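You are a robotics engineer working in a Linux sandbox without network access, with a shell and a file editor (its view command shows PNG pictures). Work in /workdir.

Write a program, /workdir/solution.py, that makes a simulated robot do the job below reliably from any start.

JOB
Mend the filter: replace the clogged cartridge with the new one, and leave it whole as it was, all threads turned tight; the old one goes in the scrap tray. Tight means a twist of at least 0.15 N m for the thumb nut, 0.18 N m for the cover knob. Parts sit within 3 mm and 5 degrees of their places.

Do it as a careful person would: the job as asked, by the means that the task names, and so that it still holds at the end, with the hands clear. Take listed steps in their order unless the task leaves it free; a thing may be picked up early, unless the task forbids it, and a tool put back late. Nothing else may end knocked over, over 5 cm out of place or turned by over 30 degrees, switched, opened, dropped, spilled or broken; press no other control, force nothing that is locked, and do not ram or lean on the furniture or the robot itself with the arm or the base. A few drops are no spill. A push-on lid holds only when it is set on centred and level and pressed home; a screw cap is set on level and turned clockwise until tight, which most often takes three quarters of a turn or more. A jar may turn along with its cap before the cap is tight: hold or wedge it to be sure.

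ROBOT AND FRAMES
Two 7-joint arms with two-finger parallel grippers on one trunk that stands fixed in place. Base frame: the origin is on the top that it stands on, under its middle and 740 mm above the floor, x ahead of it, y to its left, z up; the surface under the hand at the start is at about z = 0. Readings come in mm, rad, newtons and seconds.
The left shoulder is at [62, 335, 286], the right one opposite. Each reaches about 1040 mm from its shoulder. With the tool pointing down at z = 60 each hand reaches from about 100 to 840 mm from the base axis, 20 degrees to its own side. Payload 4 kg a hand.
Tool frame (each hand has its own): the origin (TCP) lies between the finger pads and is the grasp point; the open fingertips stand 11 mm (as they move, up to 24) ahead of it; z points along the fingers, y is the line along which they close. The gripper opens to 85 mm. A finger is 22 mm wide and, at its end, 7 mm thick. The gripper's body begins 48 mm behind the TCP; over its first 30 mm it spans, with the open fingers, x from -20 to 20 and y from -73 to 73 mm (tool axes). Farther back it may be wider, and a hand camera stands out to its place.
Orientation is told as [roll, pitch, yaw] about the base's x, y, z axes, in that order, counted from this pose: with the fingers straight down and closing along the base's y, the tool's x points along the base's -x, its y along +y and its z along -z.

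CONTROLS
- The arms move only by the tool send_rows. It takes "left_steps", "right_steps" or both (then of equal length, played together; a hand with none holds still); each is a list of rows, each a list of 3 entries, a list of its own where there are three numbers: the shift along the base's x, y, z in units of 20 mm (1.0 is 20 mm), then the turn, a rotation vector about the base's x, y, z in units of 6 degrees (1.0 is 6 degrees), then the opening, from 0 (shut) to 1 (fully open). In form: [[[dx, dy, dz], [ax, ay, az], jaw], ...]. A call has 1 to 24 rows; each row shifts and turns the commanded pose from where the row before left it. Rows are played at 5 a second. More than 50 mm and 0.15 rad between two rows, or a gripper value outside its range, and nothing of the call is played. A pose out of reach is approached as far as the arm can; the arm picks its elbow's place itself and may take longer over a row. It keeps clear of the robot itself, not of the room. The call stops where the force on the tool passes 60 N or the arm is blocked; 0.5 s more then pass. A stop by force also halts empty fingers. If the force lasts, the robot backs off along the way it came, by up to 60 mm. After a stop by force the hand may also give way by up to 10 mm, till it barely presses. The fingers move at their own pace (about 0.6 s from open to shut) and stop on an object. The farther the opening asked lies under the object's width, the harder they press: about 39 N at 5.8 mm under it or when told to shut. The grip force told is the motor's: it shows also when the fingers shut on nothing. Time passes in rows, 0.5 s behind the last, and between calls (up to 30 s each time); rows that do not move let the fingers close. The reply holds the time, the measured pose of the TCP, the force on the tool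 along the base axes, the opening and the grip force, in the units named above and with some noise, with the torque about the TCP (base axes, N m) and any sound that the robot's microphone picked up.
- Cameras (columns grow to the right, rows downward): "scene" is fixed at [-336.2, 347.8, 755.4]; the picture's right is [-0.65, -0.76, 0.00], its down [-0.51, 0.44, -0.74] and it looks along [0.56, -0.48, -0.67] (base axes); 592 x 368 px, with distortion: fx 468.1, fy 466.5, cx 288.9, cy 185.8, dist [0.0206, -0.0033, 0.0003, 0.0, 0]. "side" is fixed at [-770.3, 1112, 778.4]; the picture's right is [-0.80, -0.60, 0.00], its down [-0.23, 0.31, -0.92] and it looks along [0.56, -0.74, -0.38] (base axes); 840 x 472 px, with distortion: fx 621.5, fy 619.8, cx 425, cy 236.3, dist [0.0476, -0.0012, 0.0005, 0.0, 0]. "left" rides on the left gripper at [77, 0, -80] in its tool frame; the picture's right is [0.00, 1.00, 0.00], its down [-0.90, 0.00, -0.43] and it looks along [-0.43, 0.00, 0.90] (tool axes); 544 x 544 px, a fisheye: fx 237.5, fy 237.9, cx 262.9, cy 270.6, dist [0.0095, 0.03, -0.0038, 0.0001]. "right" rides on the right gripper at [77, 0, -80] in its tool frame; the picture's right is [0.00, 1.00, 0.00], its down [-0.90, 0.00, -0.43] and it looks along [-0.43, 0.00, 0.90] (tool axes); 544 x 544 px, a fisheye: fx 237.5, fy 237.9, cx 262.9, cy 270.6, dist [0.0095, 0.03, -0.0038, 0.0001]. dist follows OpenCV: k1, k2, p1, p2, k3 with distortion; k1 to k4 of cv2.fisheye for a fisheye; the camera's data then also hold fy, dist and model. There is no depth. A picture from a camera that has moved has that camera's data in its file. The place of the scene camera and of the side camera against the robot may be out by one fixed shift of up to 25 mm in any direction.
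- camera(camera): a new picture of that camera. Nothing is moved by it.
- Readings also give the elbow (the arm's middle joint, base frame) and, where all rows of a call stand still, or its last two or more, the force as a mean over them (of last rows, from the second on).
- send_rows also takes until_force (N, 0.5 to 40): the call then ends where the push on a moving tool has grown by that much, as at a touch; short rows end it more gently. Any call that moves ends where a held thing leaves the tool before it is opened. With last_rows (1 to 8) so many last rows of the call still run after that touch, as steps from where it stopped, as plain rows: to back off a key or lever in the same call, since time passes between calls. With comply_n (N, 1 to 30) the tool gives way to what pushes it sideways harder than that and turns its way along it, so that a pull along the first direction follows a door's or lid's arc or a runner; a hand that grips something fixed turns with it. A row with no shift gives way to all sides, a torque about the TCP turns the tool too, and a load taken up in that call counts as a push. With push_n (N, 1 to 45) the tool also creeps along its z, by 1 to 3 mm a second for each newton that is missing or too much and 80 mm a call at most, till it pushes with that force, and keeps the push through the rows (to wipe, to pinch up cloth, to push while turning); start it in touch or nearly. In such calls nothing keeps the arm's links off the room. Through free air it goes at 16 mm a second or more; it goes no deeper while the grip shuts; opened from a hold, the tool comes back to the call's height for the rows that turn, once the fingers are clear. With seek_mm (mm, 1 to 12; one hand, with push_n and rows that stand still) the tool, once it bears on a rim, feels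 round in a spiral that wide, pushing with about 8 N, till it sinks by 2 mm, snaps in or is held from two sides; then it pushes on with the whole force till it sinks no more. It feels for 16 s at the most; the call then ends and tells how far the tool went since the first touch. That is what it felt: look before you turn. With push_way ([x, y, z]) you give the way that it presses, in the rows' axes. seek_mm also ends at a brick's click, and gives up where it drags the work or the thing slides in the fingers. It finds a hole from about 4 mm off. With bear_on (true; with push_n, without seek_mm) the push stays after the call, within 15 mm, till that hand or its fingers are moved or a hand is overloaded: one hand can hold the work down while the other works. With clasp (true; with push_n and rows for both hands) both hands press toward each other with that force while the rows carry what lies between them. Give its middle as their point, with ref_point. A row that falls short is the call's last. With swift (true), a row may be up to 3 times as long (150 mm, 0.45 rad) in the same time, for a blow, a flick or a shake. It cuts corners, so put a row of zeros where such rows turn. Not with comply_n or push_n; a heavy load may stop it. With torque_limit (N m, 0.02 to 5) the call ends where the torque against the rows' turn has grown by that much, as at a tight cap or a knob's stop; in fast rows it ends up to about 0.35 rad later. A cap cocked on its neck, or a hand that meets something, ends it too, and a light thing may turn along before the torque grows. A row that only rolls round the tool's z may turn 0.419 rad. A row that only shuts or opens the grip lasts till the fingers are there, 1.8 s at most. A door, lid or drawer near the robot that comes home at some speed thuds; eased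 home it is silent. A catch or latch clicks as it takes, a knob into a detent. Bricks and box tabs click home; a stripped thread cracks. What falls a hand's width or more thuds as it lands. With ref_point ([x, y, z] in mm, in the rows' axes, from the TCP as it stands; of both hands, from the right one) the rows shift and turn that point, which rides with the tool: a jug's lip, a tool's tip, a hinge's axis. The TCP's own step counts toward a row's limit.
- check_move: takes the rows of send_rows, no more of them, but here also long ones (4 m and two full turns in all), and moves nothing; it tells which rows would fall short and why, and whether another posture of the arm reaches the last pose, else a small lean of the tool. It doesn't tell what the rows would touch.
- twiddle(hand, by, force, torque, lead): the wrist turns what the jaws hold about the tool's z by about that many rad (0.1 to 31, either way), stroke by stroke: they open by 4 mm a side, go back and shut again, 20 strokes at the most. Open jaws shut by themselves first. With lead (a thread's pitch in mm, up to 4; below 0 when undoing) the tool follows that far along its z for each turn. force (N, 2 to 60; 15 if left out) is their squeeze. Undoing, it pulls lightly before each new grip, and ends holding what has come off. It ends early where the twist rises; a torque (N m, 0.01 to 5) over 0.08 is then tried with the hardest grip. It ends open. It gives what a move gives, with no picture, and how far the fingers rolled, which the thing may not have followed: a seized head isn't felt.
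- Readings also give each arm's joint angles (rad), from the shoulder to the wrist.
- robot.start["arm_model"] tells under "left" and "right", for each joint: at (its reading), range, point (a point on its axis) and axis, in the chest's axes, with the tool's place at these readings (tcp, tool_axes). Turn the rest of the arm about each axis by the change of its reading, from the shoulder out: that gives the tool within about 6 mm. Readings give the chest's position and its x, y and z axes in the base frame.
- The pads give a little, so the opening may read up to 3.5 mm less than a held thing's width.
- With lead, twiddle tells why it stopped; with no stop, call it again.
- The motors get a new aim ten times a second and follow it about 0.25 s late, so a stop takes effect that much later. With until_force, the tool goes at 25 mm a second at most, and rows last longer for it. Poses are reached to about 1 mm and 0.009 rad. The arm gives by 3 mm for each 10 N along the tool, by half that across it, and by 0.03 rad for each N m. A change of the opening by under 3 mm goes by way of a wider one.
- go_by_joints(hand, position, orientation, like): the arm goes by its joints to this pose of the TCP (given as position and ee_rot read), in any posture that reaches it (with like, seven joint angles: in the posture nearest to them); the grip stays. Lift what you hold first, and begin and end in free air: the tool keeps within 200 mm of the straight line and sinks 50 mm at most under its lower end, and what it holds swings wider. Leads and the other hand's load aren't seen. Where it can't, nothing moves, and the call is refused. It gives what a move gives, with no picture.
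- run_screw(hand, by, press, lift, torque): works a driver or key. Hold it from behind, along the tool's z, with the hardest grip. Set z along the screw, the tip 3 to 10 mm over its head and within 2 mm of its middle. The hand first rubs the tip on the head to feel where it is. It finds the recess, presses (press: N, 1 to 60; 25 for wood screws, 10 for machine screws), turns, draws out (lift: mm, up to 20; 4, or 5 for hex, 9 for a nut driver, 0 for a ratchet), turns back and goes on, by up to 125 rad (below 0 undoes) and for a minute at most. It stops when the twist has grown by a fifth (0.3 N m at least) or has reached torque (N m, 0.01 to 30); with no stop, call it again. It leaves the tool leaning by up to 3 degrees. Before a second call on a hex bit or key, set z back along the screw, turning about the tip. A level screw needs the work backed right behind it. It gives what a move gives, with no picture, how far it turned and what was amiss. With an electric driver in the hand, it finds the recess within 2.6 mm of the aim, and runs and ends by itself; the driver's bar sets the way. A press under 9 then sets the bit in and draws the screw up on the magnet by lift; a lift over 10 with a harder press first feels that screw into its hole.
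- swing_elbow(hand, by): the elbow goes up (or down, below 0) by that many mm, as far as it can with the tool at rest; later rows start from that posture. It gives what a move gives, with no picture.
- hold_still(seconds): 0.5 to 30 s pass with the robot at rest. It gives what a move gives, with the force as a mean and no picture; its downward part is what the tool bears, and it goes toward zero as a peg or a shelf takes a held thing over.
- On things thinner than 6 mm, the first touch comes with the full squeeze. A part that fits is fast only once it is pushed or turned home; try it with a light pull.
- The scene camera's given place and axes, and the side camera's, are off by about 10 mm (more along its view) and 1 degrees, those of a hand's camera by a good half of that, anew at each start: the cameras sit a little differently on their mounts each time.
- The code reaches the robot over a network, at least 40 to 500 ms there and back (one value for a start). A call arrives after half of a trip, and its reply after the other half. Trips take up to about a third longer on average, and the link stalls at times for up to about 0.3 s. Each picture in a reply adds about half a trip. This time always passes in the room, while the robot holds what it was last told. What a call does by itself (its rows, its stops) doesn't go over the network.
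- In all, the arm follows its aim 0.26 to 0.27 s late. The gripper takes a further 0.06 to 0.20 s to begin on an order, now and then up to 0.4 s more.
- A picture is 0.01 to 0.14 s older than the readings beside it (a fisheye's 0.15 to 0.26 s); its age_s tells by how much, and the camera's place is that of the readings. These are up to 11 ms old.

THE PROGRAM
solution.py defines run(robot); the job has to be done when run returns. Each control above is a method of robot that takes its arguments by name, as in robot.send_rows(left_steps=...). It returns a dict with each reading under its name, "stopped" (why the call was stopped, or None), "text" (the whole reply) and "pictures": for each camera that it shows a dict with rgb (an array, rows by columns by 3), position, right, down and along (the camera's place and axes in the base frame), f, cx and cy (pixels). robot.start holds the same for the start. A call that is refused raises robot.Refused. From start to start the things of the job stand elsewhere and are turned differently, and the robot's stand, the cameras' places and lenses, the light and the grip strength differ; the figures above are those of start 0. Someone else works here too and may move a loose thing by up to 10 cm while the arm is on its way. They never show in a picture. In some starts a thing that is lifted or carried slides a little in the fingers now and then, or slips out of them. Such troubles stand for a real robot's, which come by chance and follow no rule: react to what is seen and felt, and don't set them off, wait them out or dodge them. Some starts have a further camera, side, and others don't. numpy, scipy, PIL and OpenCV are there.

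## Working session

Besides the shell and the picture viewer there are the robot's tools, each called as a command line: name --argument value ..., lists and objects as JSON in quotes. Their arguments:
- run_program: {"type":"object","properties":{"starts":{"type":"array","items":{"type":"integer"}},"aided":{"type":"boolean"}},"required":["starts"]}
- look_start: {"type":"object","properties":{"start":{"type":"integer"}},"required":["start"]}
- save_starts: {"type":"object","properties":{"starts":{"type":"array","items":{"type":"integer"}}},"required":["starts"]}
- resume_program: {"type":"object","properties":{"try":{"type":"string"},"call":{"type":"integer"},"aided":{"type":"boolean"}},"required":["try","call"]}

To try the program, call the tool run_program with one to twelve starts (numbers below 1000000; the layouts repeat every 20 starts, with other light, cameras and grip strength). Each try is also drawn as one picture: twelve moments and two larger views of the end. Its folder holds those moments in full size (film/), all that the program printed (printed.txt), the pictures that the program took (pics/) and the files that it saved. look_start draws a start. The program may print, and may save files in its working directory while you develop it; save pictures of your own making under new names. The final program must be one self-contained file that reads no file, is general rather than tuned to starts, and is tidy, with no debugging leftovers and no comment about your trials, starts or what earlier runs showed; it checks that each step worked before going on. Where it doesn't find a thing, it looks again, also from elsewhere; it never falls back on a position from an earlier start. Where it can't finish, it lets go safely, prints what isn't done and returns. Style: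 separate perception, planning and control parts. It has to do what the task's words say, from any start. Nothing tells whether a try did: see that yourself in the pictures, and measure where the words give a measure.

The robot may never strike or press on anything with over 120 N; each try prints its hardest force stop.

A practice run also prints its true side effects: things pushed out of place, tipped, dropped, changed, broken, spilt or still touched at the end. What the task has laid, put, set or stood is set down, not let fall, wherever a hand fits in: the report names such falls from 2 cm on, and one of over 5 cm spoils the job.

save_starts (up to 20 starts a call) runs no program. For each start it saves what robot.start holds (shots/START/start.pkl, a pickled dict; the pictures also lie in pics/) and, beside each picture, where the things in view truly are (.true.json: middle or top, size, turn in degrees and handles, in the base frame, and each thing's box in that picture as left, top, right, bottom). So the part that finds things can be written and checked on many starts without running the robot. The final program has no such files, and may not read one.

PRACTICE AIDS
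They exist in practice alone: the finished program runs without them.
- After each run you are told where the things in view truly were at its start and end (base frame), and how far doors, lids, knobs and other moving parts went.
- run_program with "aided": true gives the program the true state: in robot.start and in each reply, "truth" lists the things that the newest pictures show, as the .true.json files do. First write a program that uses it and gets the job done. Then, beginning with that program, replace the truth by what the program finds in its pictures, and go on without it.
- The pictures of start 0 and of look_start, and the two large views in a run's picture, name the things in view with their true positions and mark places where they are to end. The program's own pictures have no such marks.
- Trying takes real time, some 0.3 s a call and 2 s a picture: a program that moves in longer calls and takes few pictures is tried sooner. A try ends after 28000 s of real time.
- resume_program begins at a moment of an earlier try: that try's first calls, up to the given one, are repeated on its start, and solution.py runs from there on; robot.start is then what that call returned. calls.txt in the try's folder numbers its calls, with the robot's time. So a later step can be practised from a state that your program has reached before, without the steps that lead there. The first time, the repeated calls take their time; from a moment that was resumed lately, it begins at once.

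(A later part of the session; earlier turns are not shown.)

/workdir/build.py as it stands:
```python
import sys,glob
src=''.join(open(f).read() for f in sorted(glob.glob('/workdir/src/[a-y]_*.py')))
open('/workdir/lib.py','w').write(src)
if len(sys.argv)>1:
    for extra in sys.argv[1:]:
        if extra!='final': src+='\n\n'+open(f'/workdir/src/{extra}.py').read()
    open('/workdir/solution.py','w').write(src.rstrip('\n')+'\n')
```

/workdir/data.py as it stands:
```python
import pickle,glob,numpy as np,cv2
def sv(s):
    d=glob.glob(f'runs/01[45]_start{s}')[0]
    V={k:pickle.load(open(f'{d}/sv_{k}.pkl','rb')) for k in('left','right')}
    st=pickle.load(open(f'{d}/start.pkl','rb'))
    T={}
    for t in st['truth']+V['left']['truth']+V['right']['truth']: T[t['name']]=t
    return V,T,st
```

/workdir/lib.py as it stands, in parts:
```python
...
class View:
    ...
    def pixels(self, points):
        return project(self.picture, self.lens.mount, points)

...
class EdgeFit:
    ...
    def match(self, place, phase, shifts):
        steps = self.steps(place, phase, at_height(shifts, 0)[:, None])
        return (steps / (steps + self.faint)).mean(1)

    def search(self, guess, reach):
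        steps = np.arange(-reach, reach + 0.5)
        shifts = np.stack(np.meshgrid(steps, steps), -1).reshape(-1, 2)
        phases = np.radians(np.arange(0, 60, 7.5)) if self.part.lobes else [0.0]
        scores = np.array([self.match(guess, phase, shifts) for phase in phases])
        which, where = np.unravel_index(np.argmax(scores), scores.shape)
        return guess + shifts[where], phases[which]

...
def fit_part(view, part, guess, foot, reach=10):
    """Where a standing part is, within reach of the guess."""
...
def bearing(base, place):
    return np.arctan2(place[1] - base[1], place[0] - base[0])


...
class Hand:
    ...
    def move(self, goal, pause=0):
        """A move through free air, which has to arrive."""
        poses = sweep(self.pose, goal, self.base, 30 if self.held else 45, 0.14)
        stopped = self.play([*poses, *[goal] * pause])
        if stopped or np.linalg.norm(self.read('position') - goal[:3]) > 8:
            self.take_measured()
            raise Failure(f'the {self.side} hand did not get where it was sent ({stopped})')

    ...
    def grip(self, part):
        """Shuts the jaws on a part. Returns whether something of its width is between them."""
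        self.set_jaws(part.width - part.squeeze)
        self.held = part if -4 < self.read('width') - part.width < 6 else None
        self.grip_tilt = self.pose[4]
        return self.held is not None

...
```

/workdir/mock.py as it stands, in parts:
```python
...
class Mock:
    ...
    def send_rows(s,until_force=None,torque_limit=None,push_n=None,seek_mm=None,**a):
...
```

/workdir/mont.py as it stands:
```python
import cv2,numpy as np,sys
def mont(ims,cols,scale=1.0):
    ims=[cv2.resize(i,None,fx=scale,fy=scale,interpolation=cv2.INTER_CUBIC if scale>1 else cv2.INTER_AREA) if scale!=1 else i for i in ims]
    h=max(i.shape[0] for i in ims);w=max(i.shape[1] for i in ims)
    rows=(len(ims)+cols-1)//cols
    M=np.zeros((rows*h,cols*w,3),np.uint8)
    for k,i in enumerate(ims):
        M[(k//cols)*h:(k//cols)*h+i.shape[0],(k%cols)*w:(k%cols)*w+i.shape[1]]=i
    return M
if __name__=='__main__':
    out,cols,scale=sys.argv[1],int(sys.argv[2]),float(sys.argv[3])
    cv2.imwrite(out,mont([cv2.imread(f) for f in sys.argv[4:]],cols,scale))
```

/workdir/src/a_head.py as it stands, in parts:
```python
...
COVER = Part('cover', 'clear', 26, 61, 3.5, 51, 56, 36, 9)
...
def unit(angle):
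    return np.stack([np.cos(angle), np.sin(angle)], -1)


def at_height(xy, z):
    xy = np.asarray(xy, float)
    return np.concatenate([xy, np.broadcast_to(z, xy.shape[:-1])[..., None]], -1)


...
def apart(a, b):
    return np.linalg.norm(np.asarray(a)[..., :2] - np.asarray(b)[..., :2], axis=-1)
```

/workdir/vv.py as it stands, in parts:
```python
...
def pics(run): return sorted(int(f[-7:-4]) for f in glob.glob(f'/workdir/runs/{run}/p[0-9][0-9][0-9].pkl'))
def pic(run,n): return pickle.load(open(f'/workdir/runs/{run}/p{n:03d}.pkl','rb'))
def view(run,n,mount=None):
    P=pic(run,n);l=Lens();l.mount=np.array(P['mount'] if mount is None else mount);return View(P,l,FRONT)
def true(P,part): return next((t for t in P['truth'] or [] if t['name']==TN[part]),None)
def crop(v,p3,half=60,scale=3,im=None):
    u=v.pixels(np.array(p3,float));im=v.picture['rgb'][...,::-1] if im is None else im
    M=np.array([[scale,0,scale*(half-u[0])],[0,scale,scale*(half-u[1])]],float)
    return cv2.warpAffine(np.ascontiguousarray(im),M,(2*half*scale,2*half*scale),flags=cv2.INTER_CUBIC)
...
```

```bash
cd /workdir && cat > st1.py <<'E'
import re,glob,numpy as np,sys
for f in sorted(glob.glob('runs/%s*/log.txt'%sys.argv[1])):
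    last={};out=[]
    for l in open(f):
        m=re.match(r'  (\d+) t(\d+) ([LR]) (\S+) (\d*).*? p ([-\d.,]+) r ([-\d.,]+)',l)
        if not m: continue
        p=np.array(eval(m.group(6)));r=np.array(eval(m.group(7)));s=m.group(3)
        if s in last and m.group(4) in('move<put_on','move<pick','move<lower') and abs(r[:2]).max()<0.05:
            out.append('%s:%s:%.1f'%(m.group(1),m.group(4)[5:],np.linalg.norm(p[:2]-last[s][:2])))
        last[s]=p
    print(f[5:16],' '.join(out))
E
python3 st1.py 01[69]; python3 lv.py 019_start41 205 262 a | cut -c1-150 | head -70
```

```text
016_start40 139:lower:1.1 159:lower:0.2 245:lower:0.3 264:lower:1.0 280:pick:0.9 290:lower:2.1 307:pick:1.1 317:put_on:0.8 331:pick:0.7 429:put_on:1.1 444:pick:0.9 455:put_on:0.8 469:pick:1.8 604:put_on:0.3
016_start41 150:lower:0.6 169:lower:0.6
019_start41 141:lower:0.9 160:lower:1.0 232:lower:2.3 251:lower:1.5 353:pick:0.4 363:put_on:0.4 377:pick:0.6 457:put_on:1.0 479:pick:0.8 489:put_on:0.8 503:pick:1.3 583:put_on:0.4
019_start42 135:lower:1.5 154:lower:0.4 235:lower:1.9 254:lower:1.5 296:pick:1.5 306:put_on:12.2
019_start43 134:lower:1.3 154:lower:1.2 232:lower:0.5 253:lower:1.0 266:pick:0.1 276:put_on:0.8 301:pick:1.0 368:put_on:1.2 383:pick:0.3 393:put_on:0.2 406:pick:0.3 487:put_on:0.4
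019_start44 136:lower:0.9 155:lower:1.2 227:lower:1.4 247:lower:1.2 265:pick:0.9 279:lower:1.2 297:pick:2.3 306:put_on:1.4 319:pick:1.4 394:put_on:0.5 409:pick:1.0 420:put_on:1.1 435:pick:0.3 517:put_on:0.0
019_start45 136:lower:2.8 155:lower:0.5 234:lower:0.9 259:lower:0.6 275:pick:1.7 285:put_on:2.7 338:pick:0.0 415:put_on:1.3 435:pick:0.5 447:put_on:1.4 461:pick:0.8 541:put_on:1.0
019_start46 146:lower:0.9 165:lower:0.8 237:lower:1.0 257:lower:0.5 274:pick:1.1 289:lower:1.3 315:pick:0.9 324:put_on:1.4 340:pick:0.5 417:put_on:1.2 432:pick:2.0 442:put_on:1.2 457:pick:1.7 538:put_on:1.1
205 t406 R roll<regrip 12 p 297.4,239.6,105.0 y2.220 F -0.4,-0.2,-0.3 Tz 0.01 w 48.0
206 t408 R regrip<unscrew 2 p 297.6,239.5,104.9 y2.226 F -0.2,-0.1,-0.0 Tz 0.0 w 48.0
207 t410 R set_jaws<grip 1 p 297.7,239.6,104.9 y2.226 F 0.0,0.1,0.1 Tz -0.01 w 31.1
208 t414 R roll<unscrew 12 tl=1.0 p 296.0,240.2,106.1 y0.138 F -3.6,0.5,-0.9 Tz -0.02 w 31.1
209 t416 R feel<is_held_back 6 uf=6 p 296.0,240.2,106.1 y0.139 F -3.6,1.1,1.8 Tz 0.01 w 31.1 STOP4 force on
210 t417 R set_jaws<release 1 p 297.8,239.9,106.1 y0.131 F -0.9,0.2,-0.1 Tz 0.0 w 47.9
211 t421 R roll<regrip 12 p 297.8,241.0,106.1 y2.216 F -0.6,0.1,0.0 Tz -0.02 w 47.9
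212 t422 R regrip<unscrew 2 p 297.8,239.6,106.3 y2.222 F 0.3,0.0,0.2 Tz -0.01 w 47.9
213 t424 R set_jaws<grip 1 p 297.6,239.5,106.3 y2.222 F -0.5,-0.3,0.3 Tz 0.0 w 31.1
214 t429 R roll<unscrew 12 tl=1.0 p 296.1,240.3,107.5 y0.138 F -4.9,0.3,-0.4 Tz -0.02 w 31.1
215 t430 R feel<is_held_back 6 uf=6 p 296.2,240.3,107.5 y0.138 F -3.0,0.2,0.0 Tz 0.01 w 31.1 STOP5 force on
216 t431 R set_jaws<release 1 p 298.0,240.1,107.3 y0.129 F -0.8,0.2,-0.1 Tz -0.01 w 48.2
217 t436 R roll<regrip 12 p 298.1,240.2,107.0 y2.220 F -0.2,-0.5,-0.5 Tz 0.0 w 48.2
218 t437 R regrip<unscrew 2 p 298.1,240.2,107.3 y2.222 F 0.2,-0.2,-0.5 Tz -0.02 w 48.2
219 t439 R set_jaws<grip 1 p 297.6,239.8,107.4 y2.222 F -1.3,-1.2,0.6 Tz 0.01 w 30.5
220 t444 R roll<unscrew 12 tl=1.0 p 296.4,239.9,109.0 y0.135 F -3.8,2.4,0.5 Tz 0.03 w 30.5
221 t445 R feel<is_held_back 6 uf=6 p 298.3,240.3,115.6 y0.126 F -0.2,0.5,-0.8 Tz -0.02 w 30.5
222 t449 R feel<take_off 13 uf=10 p 297.8,239.3,161.1 y0.126 F 1.0,0.1,-0.6 Tz 0.03 w 30.5
223 t451 R roll<take_off 7 p 298.1,240.4,161.3 y-1.960 F -0.2,-0.3,-1.0 Tz -0.01 w 30.5
# put_down right
225 t453 R move<go 1 p 298.5,240.3,165.9 y-1.962 F 0.1,-0.3,-0.3 Tz 0.01 w 30.5
226 t455 R move<go 8 p 169.5,71.2,165.6 y-1.330 F -0.2,-1.2,-0.3 Tz 0.03 w 30.5
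227 t457 R move<go 4 p 169.0,70.9,115.5 y-1.332 F 0.1,0.5,-0.8 Tz -0.01 w 30.5
228 PIC right W252,336,16 C124,148,31 N169,70,96/y149 K208,147,11/y-74 O297,240,58 T373,387,4/y-107
229 t462 R feel<lower 20 uf=4.0 p 168.4,71.4,38.8 y-1.334 F 0.3,-0.2,-0.1 Tz 0.0 w 30.5
230 t465 R feel<lower 11 uf=4.0 p 168.8,71.3,25.7 y-1.334 F -0.3,-0.2,1.1 Tz -0.01 w 30.5 STOP11 force on
231 t466 R set_jaws<release 1 p 168.8,71.3,25.6 y-1.334 F -0.1,0.2,-0.1 Tz -0.02 w 47.8
232 t468 R move<lower 4 p 166.6,70.7,95.2 y-1.334 F 0.0,-0.2,0.7 Tz 0.02 w 47.8
233 PIC right W252,336,16 C124,148,31 N169,70,6/y149 K208,147,11/y-74 O297,240,58 T373,387,4/y-107
fit NUT foot 0.0 at 169.1,71.2 d 1.1,-0.8 e 0.81 c 1.00  err 0.1,1.2 tf 0
# take_off OLD
235 t470 R move<go 2 p 167.0,71.2,166.2 y-1.332 F -0.4,0.4,0.3 Tz -0.03 w 58.0
236 t472 R move<go 7 p 296.9,241.8,172.5 y-1.964 F 0.5,0.8,0.3 Tz 0.0 w 58.0
237 PIC right W252,336,16 C124,148,31 N169,70,6/y149 K208,147,11/y-74 O297,240,58 T373,387,4/y-107
fit OLD foot 42.0 at 297.4,240.5 d -0.1,-0.1 ph 60 e 0.76 c 0.89  err 0.4,0.5 tf 42
238 t474 R move<close_on 2 p 297.0,241.9,123.9 y-1.964 F 0.6,-0.5,-0.6 Tz -0.01 w 58.0
239 t478 R feel<close_on 13 uf=4.0 p 297.3,240.7,77.9 y-1.964 F 0.0,-0.1,0.1 Tz -0.04 w 58.0
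240 t480 R set_jaws<grip 1 p 297.3,240.7,78.1 y-1.964 F -0.1,-0.0,0.1 Tz 0.04 w 33.4
241 t485 R feel<take_off 24 uf=10 p 297.9,240.6,166.1 y-1.964 F 0.4,0.4,-0.3 Tz -0.02 w 33.4
242 t486 R feel<take_off 1 uf=10 p 297.8,239.9,169.8 y-1.964 F -0.3,0.3,-0.8 Tz -0.02 w 33.4
# scrap OLD
# fetch OLD left 0.0
# put_down right left 0.0
244 t488 R move<go 2 p 296.8,241.3,209.7 y-1.962 F -0.4,-0.2,0.1 Tz 0.0 w 33.4
245 t491 R move<go 11 p 287.6,119.1,209.7 y-0.488 F 0.0,-0.9,-0.3 Tz 0.0 w 33.4
246 t493 R move<go 5 p 289.0,120.0,125.8 y-0.490 F 0.2,0.2,-0.5 Tz -0.03 w 33.2
247 PIC right W252,336,16 C124,148,31 N169,70,6/y149 K208,147,11/y-74 O289,120,106 T373,387,4/y-107
248 t498 R feel<lower 20 uf=4.0 p 288.2,119.1,48.9 y-0.490 F -0.4,0.5,-0.3 Tz -0.03 w 33.2
249 t501 R feel<lower 11 uf=4.0 p 288.3,119.5,36.1 y-0.490 F -0.1,0.5,0.1 Tz -0.01 w 33.2 STOP10 force on
250 t502 R set_jaws<release 1 p 288.3,119.5,36.1 y-0.490 F -0.2,-0.0,0.1 Tz -0.06 w 50.1
251 t503 R move<lower 4 p 288.6,121.0,108.6 y-0.490 F -0.2,-0.2,0.7 Tz 0.02 w 50.1
252 PIC right W252,336,16 C124,148,31 N169,70,6/y149 K208,147,11/y-74 O289,119,16 T373,387,4/y-107
fit OLD foot 0.0 at 288.4,119.8 d 0.4,-0.2 e 0.76 c 1.00  err -0.6,0.8 tf 0
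# pick left OLD 0.0
# pick -> False
# pick right OLD 0.0
254 t508 R move<go 14 p 287.9,120.0,151.9 y-2.042 F 0.0,-0.3,-0.2 Tz 0.03 w 58.2
255 PIC right W252,336,16 C124,148,31 N169,70,6/y149 K208,147,11/y-74 O289,119,16 T373,387,4/y-107
fit OLD foot 0.0 at 289.5,119.8 d 1.1,0.0 e 0.74 c 1.00  err 0.5,0.8 tf 0
# pick -> False
# pick left OLD -0.35
# pick -> False
# pick right OLD -0.35
257 t511 R move<go 3 p 289.0,119.8,151.8 y-2.042 F -0.1,0.0,-0.1 Tz 0.0 w 58.2
258 PIC right W252,336,16 C124,148,31 N169,70,6/y149 K208,147,11/y-74 O289,119,16 T373,387,4/y-107
fit OLD foot 0.0 at 289.1,119.8 d -0.4,0.0 e 0.74 c 1.00  err 0.1,0.8 tf 0
260 t514 R move<go 10 p 274.9,142.9,101.8 y-1.040 F 0.1,0.2,-0.1 Tz 0.0 w 58.2
261 PIC right W252,336,16 C124,148,31 N169,70,6/y149 K208,147,11/y-74 O289,119,16 T373,387,4/y-107
fit OLD foot 0.0 at 288.5,120.7 d -0.5,0.9 e 0.72 c 1.00  err -0.5,1.7 tf 0
262 t516 R move<close_on 1 p 278.3,136.0,78.5 y-1.042 F 0.1,0.7,-0.3 Tz -0.01 w 58.2
```

View /workdir/runs/019_start41/film.png

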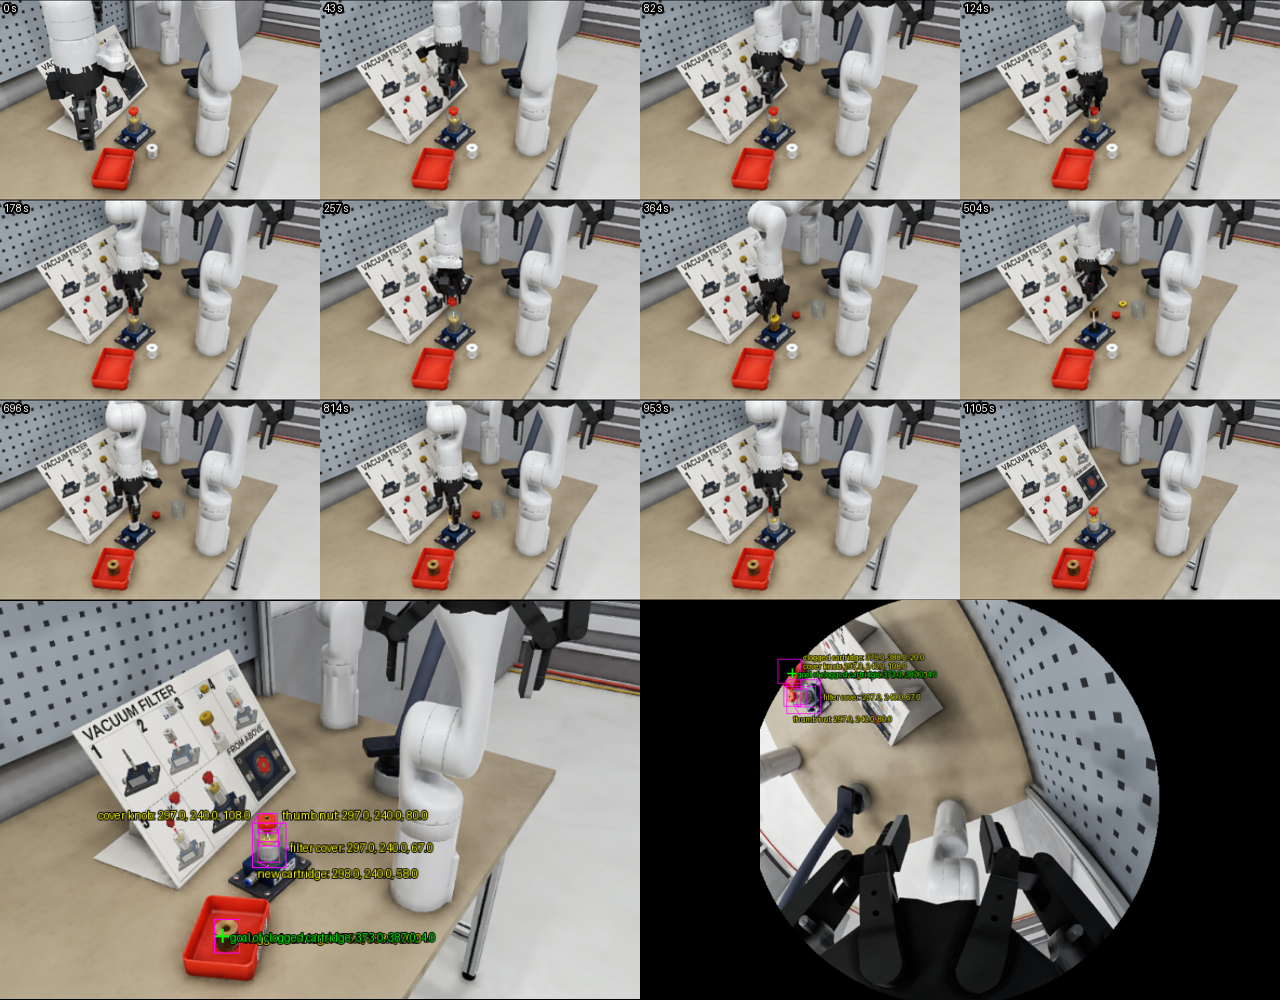

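```bash
cd /workdir && cat mock.py; cat runs/019_start41/printed.txt; cat shots/1/pics/*scene.true.json | head -c 2500
```

```text
"""offline smoke test: kinematic mock robot, truth-based perception stubs (real survey pictures)"""
import sys,importlib,numpy as np,traceback,time
from scipy.spatial.transform import Rotation as Rot
from data import sv
from base import Kin,rot_of,rpy_of
import lib as S
class Refused(Exception):pass
class Mock:
    Refused=Refused
    def __init__(s,n):
        s.V,s.T,st=sv(n);s.start=st;s.K={k:Kin(st,k) for k in('left','right')}
        s.p={k:np.array(st[k+'_position'],float) for k in s.K};s.R={k:rot_of(st[k+'_ee_rot']) for k in s.K}
        s.q={k:np.array(st[k+'_joint angles']) for k in s.K};s.w={k:85. for k in s.K};s.held={k:None for k in s.K}
        s.stud=np.array(s.T['cover knob']['centre'][:2])
        s.parts={p:np.r_[s.stud,p.seat] for p in(S.KNOB,S.COVER,S.NUT,S.OLD)};s.parts[S.NEW]=np.r_[s.T['new cartridge']['centre'][:2],0]
        s.tray=S.Tray(np.array(s.T['vac scrap']['top'][:2]),np.radians(s.T['vac scrap']['yaw']))
        s.turn={S.KNOB:0.,S.NUT:0.};s.t=0;s.calls=0;s.pics=0;s.tz=0;s.maxz=0;s.notes=[]
    def reply(s,stop=None):
        r={'stopped':stop,'text':'','clock':s.t};s.t+=1;s.calls+=1
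        for k in s.K:r.update({k+'_position':s.p[k].copy(),k+'_ee_rot':rpy_of(s.R[k]),k+'_width':s.w[k],k+'_torque':[0,0,s.tz],k+'_joint angles':s.q[k],k+'_wrist_force':[0,0,0],k+'_mean force':[0,0,0]})
        return r
    def ik(s,k,p,R,q):
        q,e=s.K[k].ik(p,R,q,25);return q,e<5e-3
    def check_move(s,**a):
        (k,rows),=a.items();k=k[:-6];p,R,q=s.p[k],s.R[k],s.q[k];s.calls+=1
        assert len(rows)<=24
        for d,w,j in rows:
            p=p+np.array(d)*20;R=Rot.from_rotvec(np.array(w)*np.radians(6)).as_matrix()@R
            q,ok=s.ik(k,p,R,q)
            if not ok:return{'text':'fall short'}
        return{'text':'ok'}
    def send_rows(s,until_force=None,torque_limit=None,push_n=None,seek_mm=None,**a):
        (k,rows),=a.items();k=k[:-6];assert 1<=len(rows)<=24
        for d,w,j in rows:
            d=np.array(d)*20;w=np.array(w)*np.radians(6);s.t+=.2
            assert np.linalg.norm(d)<=50 and(np.linalg.norm(w)<=.15 or(np.linalg.norm(w)<=.419 and np.linalg.norm(d)<.3)),(d,w)
            h=s.held[k]
            if j*85>s.w[k] and h:s.notes.append('%s:%s@%d,%d'%(k[0],h.name[:7],*s.parts[h][:2]));s.held[k]=h=None
            if not h:
                s.w[k]=j*85
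                c=[p for p,x in s.parts.items() if S.apart(x,s.p[k])<9 and abs(x[2]+p.grip-s.p[k][2])<5 and j*85<p.width]
                if c:h=s.held[k]=c[0];s.w[k]=h.width
            s.tz=0
            if h:
                x=s.parts[h];on=S.apart(x,s.stud)<3
                if h.pitch and on and x[2]<h.seat+6*h.pitch+1 and(s.turn[h]<37.7 or w[2]<-.01):
                    s.turn[h]=min(s.turn[h],37.7)+w[2];x[2]=h.seat+h.pitch*s.turn[h]/6.283;s.tz=max(0,-s.turn[h]*1.8)
                    if torque_limit and s.tz>torque_limit and w[2]<0:s.turn[h]-=w[2];s.tz=0;return s.reply('torque')
                    if until_force and d[2]>1:return s.reply('force as was asked')
                else:
                    floor=h.seat+6*h.pitch if on else 4 if s.tray.depth(x[:2])>0 else 0
                    if x[2]+d[2]<floor-.5 and d[2]<0:assert until_force;s.p[k]=s.p[k]-[0,0,x[2]-floor];x[2]=floor;return s.reply('force as was asked')
                    x+=d;s.maxz=max(s.maxz,x[2])
            s.p[k]=s.p[k]+d;s.R[k]=Rot.from_rotvec(w).as_matrix()@s.R[k];s.q[k],ok=s.ik(k,s.p[k],s.R[k],s.q[k])
        return s.reply()
    def hold_still(s,seconds):return s.reply()
    def go_by_joints(s,hand,position,orientation,like):
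        s.p[hand]=np.array(position);s.R[hand]=rot_of(orientation);s.q[hand],e=s.K[hand].ik(s.p[hand],s.R[hand],like);assert e<1e-3
        return s.reply()
    def camera(s,camera):
        s.pics+=1;return{'pictures':{camera:s.V[camera]}}
def one(n):
    M=Mock(n);cache={}
    def look(self,hand):
        M.pics+=1
        if hand.side not in cache:cache[hand.side]=S.View(M.V[hand.side],hand.lens,self.bench.sample_points(M.V[hand.side]['position']))
        return cache[hand.side]
    S.Crew.look=look
    S.fit_part=lambda v,p,g,f,reach=10:S.Fix(M.parts[p][:2].copy(),0.3,.8,1)
    S.spot_part=lambda v,p,g,r:S.fit_part(v,p,g,0)
    S.share_of=lambda *a:1;S.find_tray=lambda v:M.tray;S.Lens.calibrate=lambda *a:M.stud.copy()
    t=time.time()
    try:S.run(M);res='ok'
    except S.Failure as e:res='FAIL '+str(e)
    except Exception:res=traceback.format_exc()
    return'%d %s t=%.0f calls=%d pics=%d maxz=%.0f cpu=%.0f %s'%(n,res,M.t,M.calls,M.pics,M.maxz,time.time()-t,' '.join(x for x in M.notes if '%d,%d'%tuple(M.stud) not in x and S.apart(M.stud,np.array(x.split('@')[1].split(','),float))>4))
if __name__=='__main__':
    from multiprocessing import Pool
    L=[int(x) for x in sys.argv[1:]] or range(20,40)
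    with Pool(2,maxtasksperchild=1) as P:
        for r in P.imap(one,L):print(r,flush=True)
returned at t=1105 calls=591 pics=62 cpu=37
{"time_s": 0.0, "things": [{"name": "new cartridge", "centre": [252.0, 336.0, 16.0], "size": [34.0, 34.0, 32.0], "yaw": -116.0, "tilt": 0, "foot_top_z": [0.0, 32.0], "box": [251, 236, 269, 261]}, {"name": "filter cover", "centre": [297.0, 240.0, 67.0], "size": [52.0, 52.0, 61.0], "yaw": -135.0, "tilt": 0, "foot_top_z": [36.0, 97.0], "box": [301, 204, 333, 244]}, {"name": "thumb nut", "centre": [297.0, 240.0, 80.0], "size": [32.0, 32.0, 12.0], "yaw": -135.0, "tilt": 0, "foot_top_z": [74.0, 86.0], "box": [309, 213, 328, 227]}, {"name": "cover knob", "centre": [297.0, 240.0, 108.0], "size": [29.0, 34.0, 22.0], "yaw": -135.0, "tilt": 0, "foot_top_z": [97.0, 119.0], "box": [309, 196, 328, 216]}, {"name": "clogged cartridge", "centre": [297.0, 240.0, 58.0], "size": [34.0, 34.0, 32.0], "yaw": -135.0, "tilt": 0, "foot_top_z": [42.0, 74.0], "box": [307, 218, 328, 238]}, {"name": "vac scrap", "top": [373.0, 387.0, 4.0], "size": [124.0, 94.0], "yaw": -107.0}, {"name": "filter leaflet", "centre": [407.0, 31.0, 133.0], "size": [420.0, 193.0, 265.0], "yaw": -126.0, "tilt": 0, "foot_top_z": [0.0, 265.0], "box": [323, 45, 594, 327]}, {"name": "scrap tray", "centre": [373.0, 387.0, 18.0], "size": [130.0, 100.0, 35.0], "yaw": -107.0, "tilt": 0, "foot_top_z": [0.0, 35.0], "box": [212, 163, 291, 228]}]}
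```

```bash
cd /workdir && cat > solution.py <<'E'
import numpy as np
def run(robot):
    def show(tag,r): print(tag,r['right_position'],r['right_ee_rot'],r['right_wrist_force'],r['right_joint angles'],r['stopped'])
    show('start',robot.start); print(robot.start['text'][:900])
    j=49.5/85
    Z=[[0,0,0],[0,0,0],j]
    show('open',robot.send_rows(right_steps=[Z]))
    show('still',robot.send_rows(right_steps=[Z]*3))
    show('up2',robot.send_rows(right_steps=[[[0,0,.1],[0,0,0],j]]))
    show('still',robot.send_rows(right_steps=[Z]*3))
    r=robot.send_rows(right_steps=[[[0,0,2.1],[0,0,0],j]]*2);show('up84',r)
    show('still',robot.send_rows(right_steps=[Z]*3))
    show('up2',robot.send_rows(right_steps=[[[0,0,.1],[0,0,0],j]]))
    show('up10',robot.send_rows(right_steps=[[[0,0,.25],[0,0,0],j]]*2))
E
```

```text
(no output)
```

resume_program --try "019_start42" --call 304 --aided true

```text
start 42: the program ran to its end; ended at 669 s after 8 calls; force stops 0; side effects: none; picture: runs/020_start42/film.png
truly, at the start (base frame, mm): new cartridge middle [323.0, 60.0, 16.0], turned -177.0 degrees; filter cover middle [240.0, 130.0, 67.0], turned -90.0 degrees; thumb nut middle [240.0, 130.0, 80.0], turned -90.0 degrees; cover knob middle [240.0, 130.0, 108.0], turned -90.0 degrees; clogged cartridge middle [240.0, 130.0, 58.0], turned -90.0 degrees; vac scrap top [287.0, 388.0, 4.0], turned -104.0 degrees; filter leaflet middle [608.0, 141.0, 133.0], turned -102.0 degrees; scrap tray middle [287.0, 388.0, 18.0], turned -104.0 degrees; thread sealant tin middle [655.0, 590.0, 38.0], turned -76.0 degrees
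truly, at the end (base frame, mm): new cartridge middle [240.0, 131.0, 58.0], turned -48.0 degrees; filter cover middle [241.0, 1.0, 31.0], turned -97.0 degrees; thumb nut middle [367.0, 156.0, 6.0], turned -15.0 degrees; cover knob middle [113.0, 127.0, 11.0], turned 111.0 degrees; clogged cartridge middle [290.0, 388.0, 20.0], turned 97.0 degrees; vac scrap top [287.0, 388.0, 4.0], turned -104.0 degrees; scrap tray middle [287.0, 388.0, 18.0], turned -104.0 degrees; filter leaflet middle [608.0, 141.0, 133.0], turned -102.0 degrees
start [239.2, 130.9, 78.2] [0.009, 0.002, -1.979] [10.8, -5.9, 9.0] [1.332, 0.7, 0.202, 1.658, -0.168, 0.799, 0.105] None
clock: 656.8
left_position: [161.6, 590.9, 480.3]
left_ee_rot: [0.002, 0.002, -1.943]
left_wrist_force: [-0.4, -0.5, -0.5]
left_mean force: [0.06, 0.03, 0.04]
left_torque: [-0.02, -0.03, 0.02]
left_width: 85.5
left_finger_force: 0.1
left_joint angles: [-0.937, -0.065, 0.243, 1.363, 0.016, 1.84, -0.016]
left_elbow: [38.3, 312.6, 706.4]
right_position: [239.2, 130.9, 78.2]
right_ee_rot: [0.009, 0.002, -1.979]
right_wrist_force: [10.8, -5.9, 9.0]
right_mean force: [-0.52, 0.36, 6.93]
right_torque: [0.03, -0.09, -0.02]
right_width: 33.3
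right_finger_force: 33.4
right_joint angles: [1.332, 0.7, 0.202, 1.658, -0.168, 0.799, 0.105]
right_elbow: [129.4, -67.3, 609.8]
right joints allow a turn about the tool's z of: [3.491, -4.014]
the right tool went since the first touch: [-2.0, 0.9, -0.5]
chest position: [-0.0, 0.1, 285.8]
chest axes: [[1.0, 0.0, 0.0001], [0.0, 1.0, 0.0], [-0.0001, 0.0, 1.0]]
open [238.7, 131.0, 78.1] [0.009, 0.0, -1.979] [-0.3, 0.5, 0.5] [1.332, 0.7, 0.201, 1.656, -0.168, 0.801, 0.103] None
still [238.7, 131.0, 78.2] [0.009, 0.002, -1.979] [0.8, -0.4, 0.5] [1.332, 0.7, 0.201, 1.656, -0.168, 0.801, 0.103] None
up2 [231.3, 133.6, 76.1] [0.003, 0.005, -1.972] [3.6, -1.7, 0.0] [1.34, 0.7, 0.194, 1.665, -0.169, 0.787, 0.098] None
still [231.3, 133.5, 76.1] [0.005, 0.005, -1.972] [3.1, -0.3, 0.9] [1.34, 0.7, 0.194, 1.665, -0.169, 0.787, 0.098] None
up84 [228.2, 135.4, 161.1] [0.0, 0.005, -1.97] [-0.8, -0.4, -0.8] [1.351, 0.574, 0.202, 1.571, -0.129, 1.005, 0.061] None
still [228.6, 134.9, 160.9] [0.0, 0.004, -1.97] [0.0, -0.6, 0.2] [1.351, 0.574, 0.202, 1.571, -0.129, 1.005, 0.061] None
up2 [228.6, 135.0, 161.8] [0.0, 0.004, -1.97] [-1.1, -0.3, 0.4] [1.351, 0.572, 0.202, 1.569, -0.129, 1.009, 0.061] None
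up10 [228.9, 135.4, 171.9] [0.0, 0.004, -1.97] [0.3, 0.0, -0.1] [1.351, 0.562, 0.204, 1.553, -0.124, 1.035, 0.058] None
```

```bash
cd /workdir
cat > st2.py <<'E'
"""moves of loose things and slides in the hand, from dev logs"""
import re,glob,numpy as np,sys
H={'K':22,'C':61,'N':12,'O':32,'W':32,'T':0}
for f in sorted(glob.glob('runs/%s*/log.txt'%sys.argv[1])):
    pos={};last={};out=[];grip={};lastn={}
    for l in open(f):
        m=re.match(r'  (\d+) t(\d+) ([LR]) (\S+) (\d*).*? p ([-\d.,]+) r ([-\d.,]+).* w ([\d.]+)',l)
        if m:
            s=m.group(3);p=np.array(eval(m.group(6)));pos[s]=p
            if m.group(4)=='set_jaws<grip':
                k=min(last,key=lambda k:np.linalg.norm(last[k][:2]-p[:2])+abs(last[k][2]+H[k]/2+6-p[2])+(k=='T')*99);grip[s]=(k,p-last[k]);last[k]=last[k]*np.nan
            if m.group(4)=='set_jaws<release' and s in grip: last[grip[s][0]]=p-grip[s][1];lastn[grip[s][0]]=int(m.group(1));del grip[s]
            continue
        m=re.match(r'  (\d+) PIC (\w+) (.*)',l)
        if m:
            n=int(m.group(1))
            for t in m.group(3).split():
                k=t[0];c=np.array(eval(t[1:].split('/')[0]),float);tilt=re.search(r'/t(\d+)',t)
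                g=[s for s in grip if grip[s][0]==k]
                if tilt and int(tilt.group(1))>3:out.append('%d:%s TILT%s'%(n,k,tilt.group(1)))
                if g:
                    d=pos[g[0]]-c-grip[g[0]][1]
                    if np.linalg.norm(d)>3.5:out.append('%d:%s slid %s'%(n,k,np.round(d)))
                else:
                    if k in last and np.linalg.norm((last[k]-c)[:2])>8:out.append('%d..%d:%s MOVED %.0f (hand %.0f off)'%(lastn[k],n,k,np.linalg.norm((last[k]-c)[:2]),np.linalg.norm(pos[m.group(2)[0].upper()]-last[k])))
                    last[k]=c;lastn[k]=n
            last={k:v for k,v in last.items() if not np.isnan(v[0])}
    print(f[5:16],'; '.join(out)[:600])
E
python3 st2.py 01[69]; python3 lv.py 019_start41 456 476 a | cut -c1-150
```

```text
016_start40 144..155:C MOVED 132 (hand 154 off); 155:N slid [133.   2.  56.]; 158..160:N MOVED 131 (hand 80 off)
016_start41 154..165:C MOVED 125 (hand 148 off); 165:N slid [  -9. -126.   53.]; 168..170:N MOVED 125 (hand 84 off)
019_start41 146..156:C MOVED 197 (hand 211 off); 156:N slid [-174.  -94.   53.]; 159..161:N MOVED 197 (hand 83 off); 228:N slid [4. 4. 1.]; 316:O TILT20; 316:O slid [ 1. -7.  0.]; 327:O slid [-3. -8.  0.]; 330..332:O MOVED 9 (hand 89 off); 382:N slid [-1. -0. -5.]; 464..468:C MOVED 52 (hand 94 off)
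019_start42 140..150:C MOVED 129 (hand 151 off); 150:N slid [  -1. -130.   50.]; 153..155:N MOVED 130 (hand 83 off); 231:N slid [-3.  4.  1.]; 269:O TILT20; 269:O slid [-3.  2. -0.]; 280:O slid [-8.  3.  1.]; 283..285:O MOVED 9 (hand 91 off)
019_start43 139..150:C MOVED 131 (hand 153 off); 150:N slid [112.  68.  54.]; 153..155:N MOVED 131 (hand 83 off); 289..294:N MOVED 99 (hand 126 off)
019_start44 141..151:C MOVED 201 (hand 217 off); 151:N slid [ -91. -180.   53.]; 154..156:N MOVED 202 (hand 82 off); 223:N slid [-6. -3.  1.]
019_start45 141..151:C MOVED 130 (hand 152 off); 151:N slid [131.   3.  55.]; 154..156:N MOVED 131 (hand 82 off); 230:N slid [3. 2. 1.]; 300..305:N MOVED 99 (hand 126 off); 321:N slid [-1.  8.  0.]
019_start46 151..161:C MOVED 213 (hand 227 off); 161:N slid [-160. -141.   53.]; 164..166:N MOVED 214 (hand 82 off)
456 t861 R set_jaws<release 1 p 298.0,241.1,99.9 y-0.349 F -0.2,-0.9,0.3 Tz 0.01 w 48.2
457 t862 R move<put_on 2 p 297.0,240.9,163.5 y-0.349 F -0.8,0.6,0.8 Tz -0.03 w 48.2
458 t864 R roll<put_on 6 p 297.1,240.9,164.3 y-1.967 F -0.6,0.4,-0.5 Tz 0.0 w 48.2
460 t866 R move<go 3 p 296.9,240.7,160.1 y-1.965 F -0.1,0.2,0.0 Tz 0.0 w 56.0
461 PIC right W298,240,58 C124,148,31 N297,240,80/y-156 K208,147,11/y-74 O375,388,20 T373,387,4/y-107
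fit NUT foot 74.0 at 298.3,241.7 d 0.8,1.1 e 0.79 c 0.92  err 1.3,1.7 tf 74
# fetch cover right
# pick right cover 0.0
463 t869 R move<go 7 p 123.4,149.1,181.0 y-1.705 F -0.2,-0.6,-0.0 Tz -0.01 w 75.5
464 PIC right W298,240,58 C124,148,31 N297,240,80/y-156 K208,147,11/y-74 O375,388,20 T373,387,4/y-107
fit cover foot 0.0 at 124.9,149.3 d 0.2,0.2 e 0.62 c 1.00  err 0.9,1.3 tf 0
466 t871 R move<go 1 p 124.9,148.8,164.6 y-1.707 F -0.6,-0.7,-0.2 Tz -0.03 w 75.5
467 t872 R move<go 3 p 124.6,148.3,125.0 y-1.707 F -0.2,0.1,-0.7 Tz 0.01 w 75.5
468 PIC right W298,240,58 C86,112,31 N297,240,80/y-156 K208,147,11/y-74 O375,388,20 T373,387,4/y-107
fit cover foot 0.0 at 122.3,150.9 d -2.6,1.7 ph 60 e 0.18 c 0.31 UNSURE err 36.3,38.9 tf 0
470 t875 R move<go 4 p 123.7,150.4,181.7 y-1.707 F 0.1,-0.4,0.4 Tz 0.0 w 75.5
471 PIC right W298,240,58 C86,112,31 N297,240,80/y-156 K208,147,11/y-74 O375,388,20 T373,387,4/y-107
fit cover foot 0.0 at 113.5,147.2 d -11.4,-2.0 e 0.18 c 0.42 UNSURE err 27.5,35.2 tf 0
fit cover foot 0.0 at 87.0,113.3 d -5.0,-2.7 e 0.66 c 1.00  err 1.0,1.3 tf 0
473 t877 R move<go 2 p 86.6,114.1,165.9 y-1.632 F -0.3,-0.4,0.5 Tz -0.02 w 75.5
474 t878 R move<go 3 p 87.3,111.7,125.5 y-1.634 F 0.1,0.5,-0.8 Tz 0.03 w 75.5
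475 PIC right W298,240,58 C86,112,31 N297,240,80/y-156 K208,147,11/y-74 O375,388,20 T373,387,4/y-107
fit cover foot 0.0 at 86.6,113.2 d -0.4,-0.1 e 0.62 c 1.00  err 0.6,1.2 tf 0
476 t880 R move<close_on 1 p 86.3,111.3,100.8 y-1.634 F -0.1,0.2,-0.3 Tz 0.01 w 75.5
```

```bash
cd /workdir && python3 build.py dev >/dev/null; cat > t8.py <<'E'
from vv import *
import re
items=[]
for run in ['016_start40']+['019_start%d'%s for s in range(41,47)]:
    for n in pics(run):
        P=pic(run,n);t=true(P,COVER)
        if t and t['foot_top_z'][0]==0 and apart(t['centre'],P['position'])<110 and P['position'][2]<290: items.append((run,n))
print(len(items),items[:40])
pickle.dump(items,open('cover_items.pkl','wb'))
ims=[]
for run,n in items[::2][:12]:
    v=view(run,n);t=true(v.picture,COVER);c=np.array(t['centre'][:2],float)
    im=crop(v,[*c,30],70,3)
    u0=v.pixels(np.array([*c,30.]))
    for r,z,col in((26,61,(0,0,255)),(26,0,(0,255,0))):
        for p in v.pixels(at_height(c+r*unit(np.arange(16)*np.pi/8),z)): cv2.circle(im,tuple(np.rint((p-u0+70)*3).astype(int)),1,col,-1)
    ims.append(im)
cv2.imwrite('v/a.png',mont(ims,4))
E
python3 t8.py
```

```text
46 [('016_start40', 160), ('016_start40', 260), ('016_start40', 265), ('016_start40', 436), ('016_start40', 439), ('019_start41', 161), ('019_start41', 228), ('019_start41', 233), ('019_start41', 247), ('019_start41', 252), ('019_start41', 370), ('019_start41', 373), ('019_start41', 464), ('019_start41', 475), ('019_start42', 155), ('019_start42', 250), ('019_start42', 255), ('019_start42', 261), ('019_start43', 155), ('019_start43', 228), ('019_start43', 233), ('019_start43', 282), ('019_start43', 285), ('019_start43', 294), ('019_start43', 297), ('019_start43', 375), ('019_start43', 378), ('019_start44', 156), ('019_start44',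 243), ('019_start44', 248), ('019_start44', 401), ('019_start44', 405), ('019_start45', 156), ('019_start45', 329), ('019_start45', 333), ('019_start45', 422), ('019_start45', 425), ('019_start45', 428), ('019_start45', 431), ('019_start46', 166)]
```

View /workdir/v/a.png

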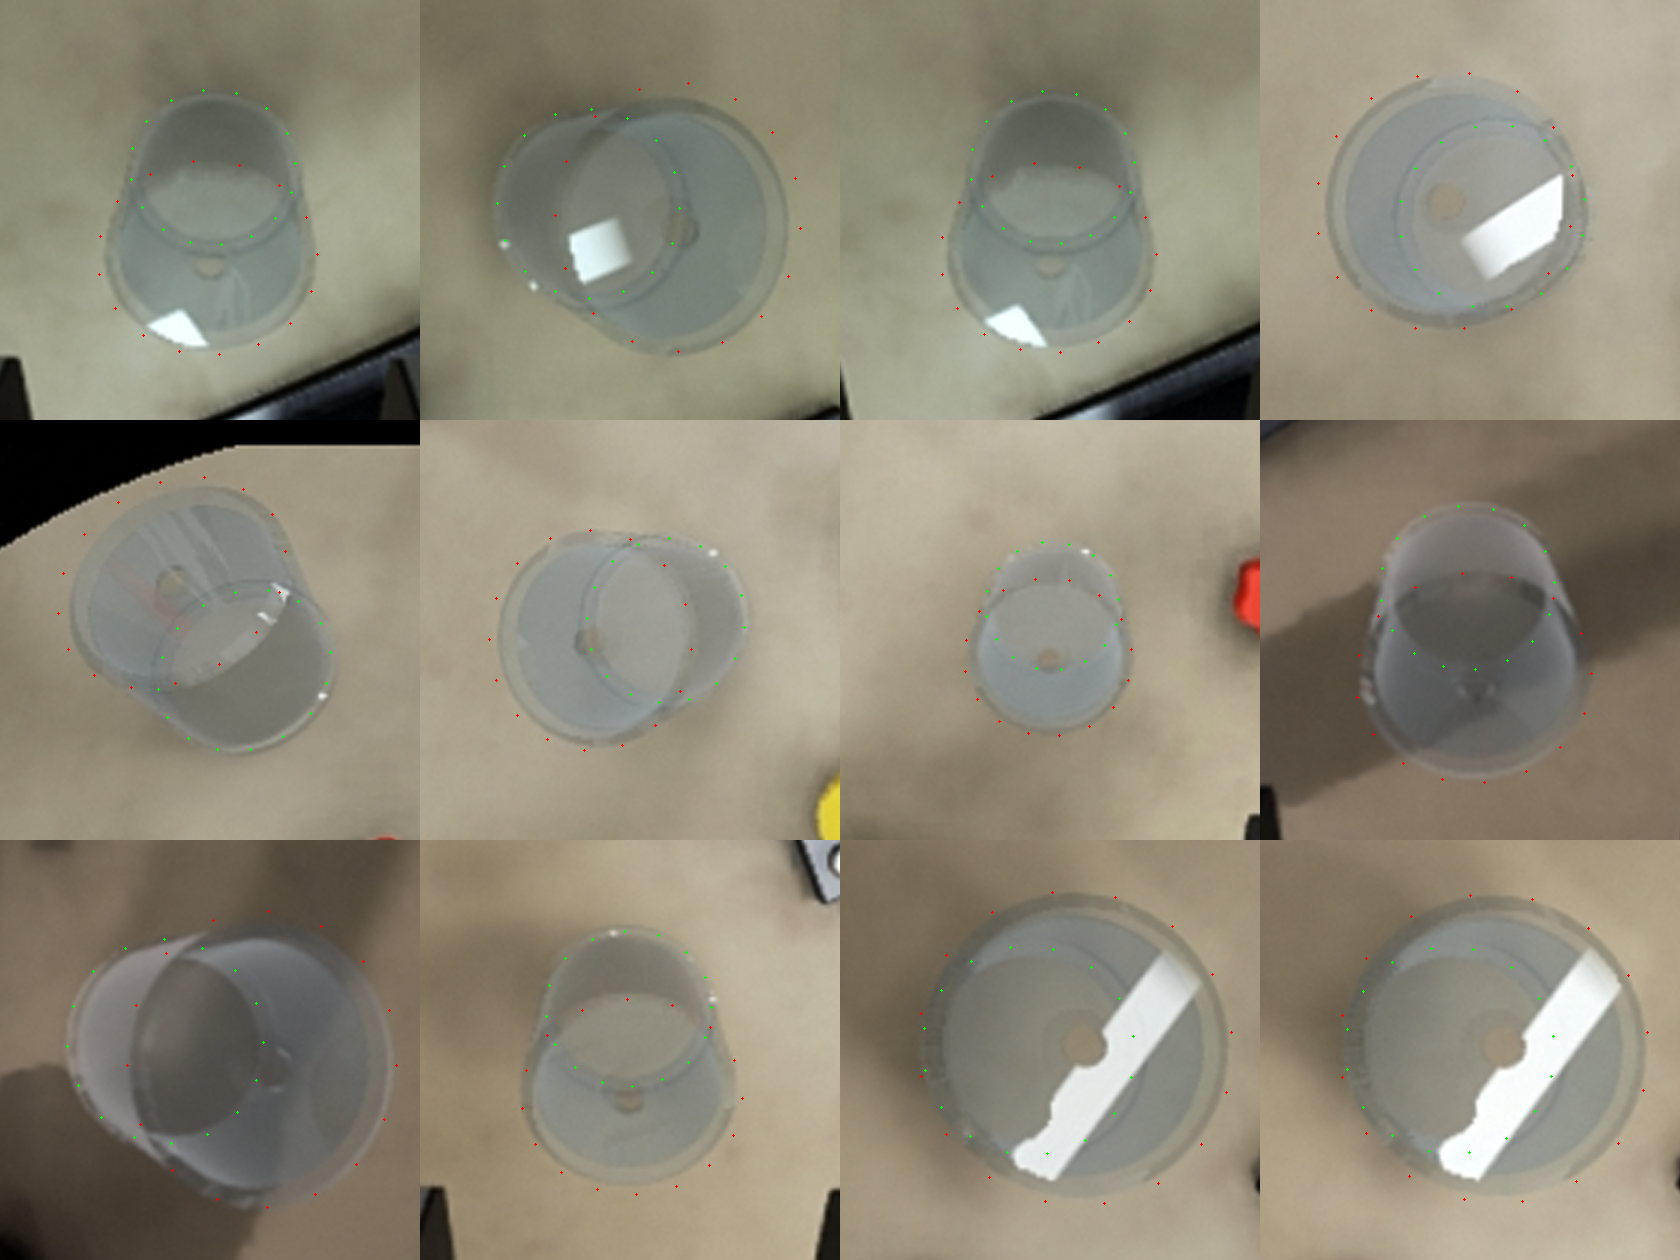

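```bash
cd /workdir && cat > t9.py <<'E'
from vv import *
import lib,sys
items=pickle.load(open('cover_items.pkl','rb'))
V=[view(*i) for i in items]
def mk(rt,zt,rf,bore,far):
    def outline(part,toward,phase):
        a=np.linspace(0,2*np.pi,48,endpoint=False) if not far else toward+np.pi+np.linspace(-far,far,36)
        near=toward+np.linspace(-1.3,1.3,24)
        rings=[(rt*unit(a),zt,a),(rf*unit(near),0,near)]
        if bore: b=np.linspace(0,2*np.pi,12,endpoint=False);rings.append((bore*unit(b),60,b))
        return (np.concatenate([at_height(xy,z) for xy,z,_ in rings]),at_height(unit(np.concatenate([f for *_,f in rings])),0),np.repeat([0,1,1][:len(rings)],[len(f) for *_,f in rings]))
    return outline
rng=np.random.default_rng(0)
for par in [(26,61,26,0,0),(25.5,59,25.5,0,0),(25.5,58,25.5,0,0),(25.5,58,25.5,0,1.9),(25.5,59,25.5,0,1.9),(25,59,25.5,0,1.9),(25.5,57,25.5,0,1.9),(25.5,58,26,0,1.9),(26,57,26,0,1.9),(25.5,58,25.5,3.3,1.9)]:
    lib.outline=mk(*par);E=[];S=[];N=[]
    for v in V:
        c=np.array(true(v.picture,COVER)['centre'][:2],float)
        f=lib.fit_part(v,COVER,c+rng.uniform(-5,5,2),0)
        w=unit(bearing(c,v.position));e=f.place-c;E.append([e@w,np.cross([*w,0],[*e,0])[2]]);S.append(f.edges)
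    E=np.array(E);print(par,'toward %.2f+-%.2f side %.2f+-%.2f max %.1f edges min %.2f med %.2f'%(E[:,0].mean(),E[:,0].std(),E[:,1].mean(),E[:,1].std(),np.linalg.norm(E,axis=1).max(),min(S),np.median(S)),flush=True)
E
python3 t9.py
```

```text
(26, 61, 26, 0, 0) toward 1.74+-0.69 side 0.38+-0.77 max 3.7 edges min 0.40 med 0.54
(25.5, 59, 25.5, 0, 0) toward 1.24+-0.87 side 0.45+-0.78 max 3.9 edges min 0.41 med 0.55
(25.5, 58, 25.5, 0, 0) toward 0.94+-0.94 side 0.46+-0.77 max 3.8 edges min 0.42 med 0.55
(25.5, 58, 25.5, 0, 1.9) toward 1.15+-1.01 side 0.43+-0.86 max 3.7 edges min 0.40 med 0.59
(25.5, 59, 25.5, 0, 1.9) toward 1.40+-0.93 side 0.44+-0.80 max 3.9 edges min 0.38 med 0.59
(25, 59, 25.5, 0, 1.9) toward 1.18+-1.01 side 0.35+-0.94 max 3.6 edges min 0.37 med 0.58
(25.5, 57, 25.5, 0, 1.9) toward 0.87+-1.14 side 0.52+-0.81 max 3.5 edges min 0.39 med 0.57
(25.5, 58, 26, 0, 1.9) toward 0.80+-0.97 side 0.52+-0.82 max 3.3 edges min 0.38 med 0.59
(26, 57, 26, 0, 1.9) toward 0.75+-0.93 side 0.50+-0.82 max 3.3 edges min 0.40 med 0.59
(25.5, 58, 25.5, 3.3, 1.9) toward 0.88+-0.82 side 0.52+-0.83 max 3.3 edges min 0.42 med 0.59
```

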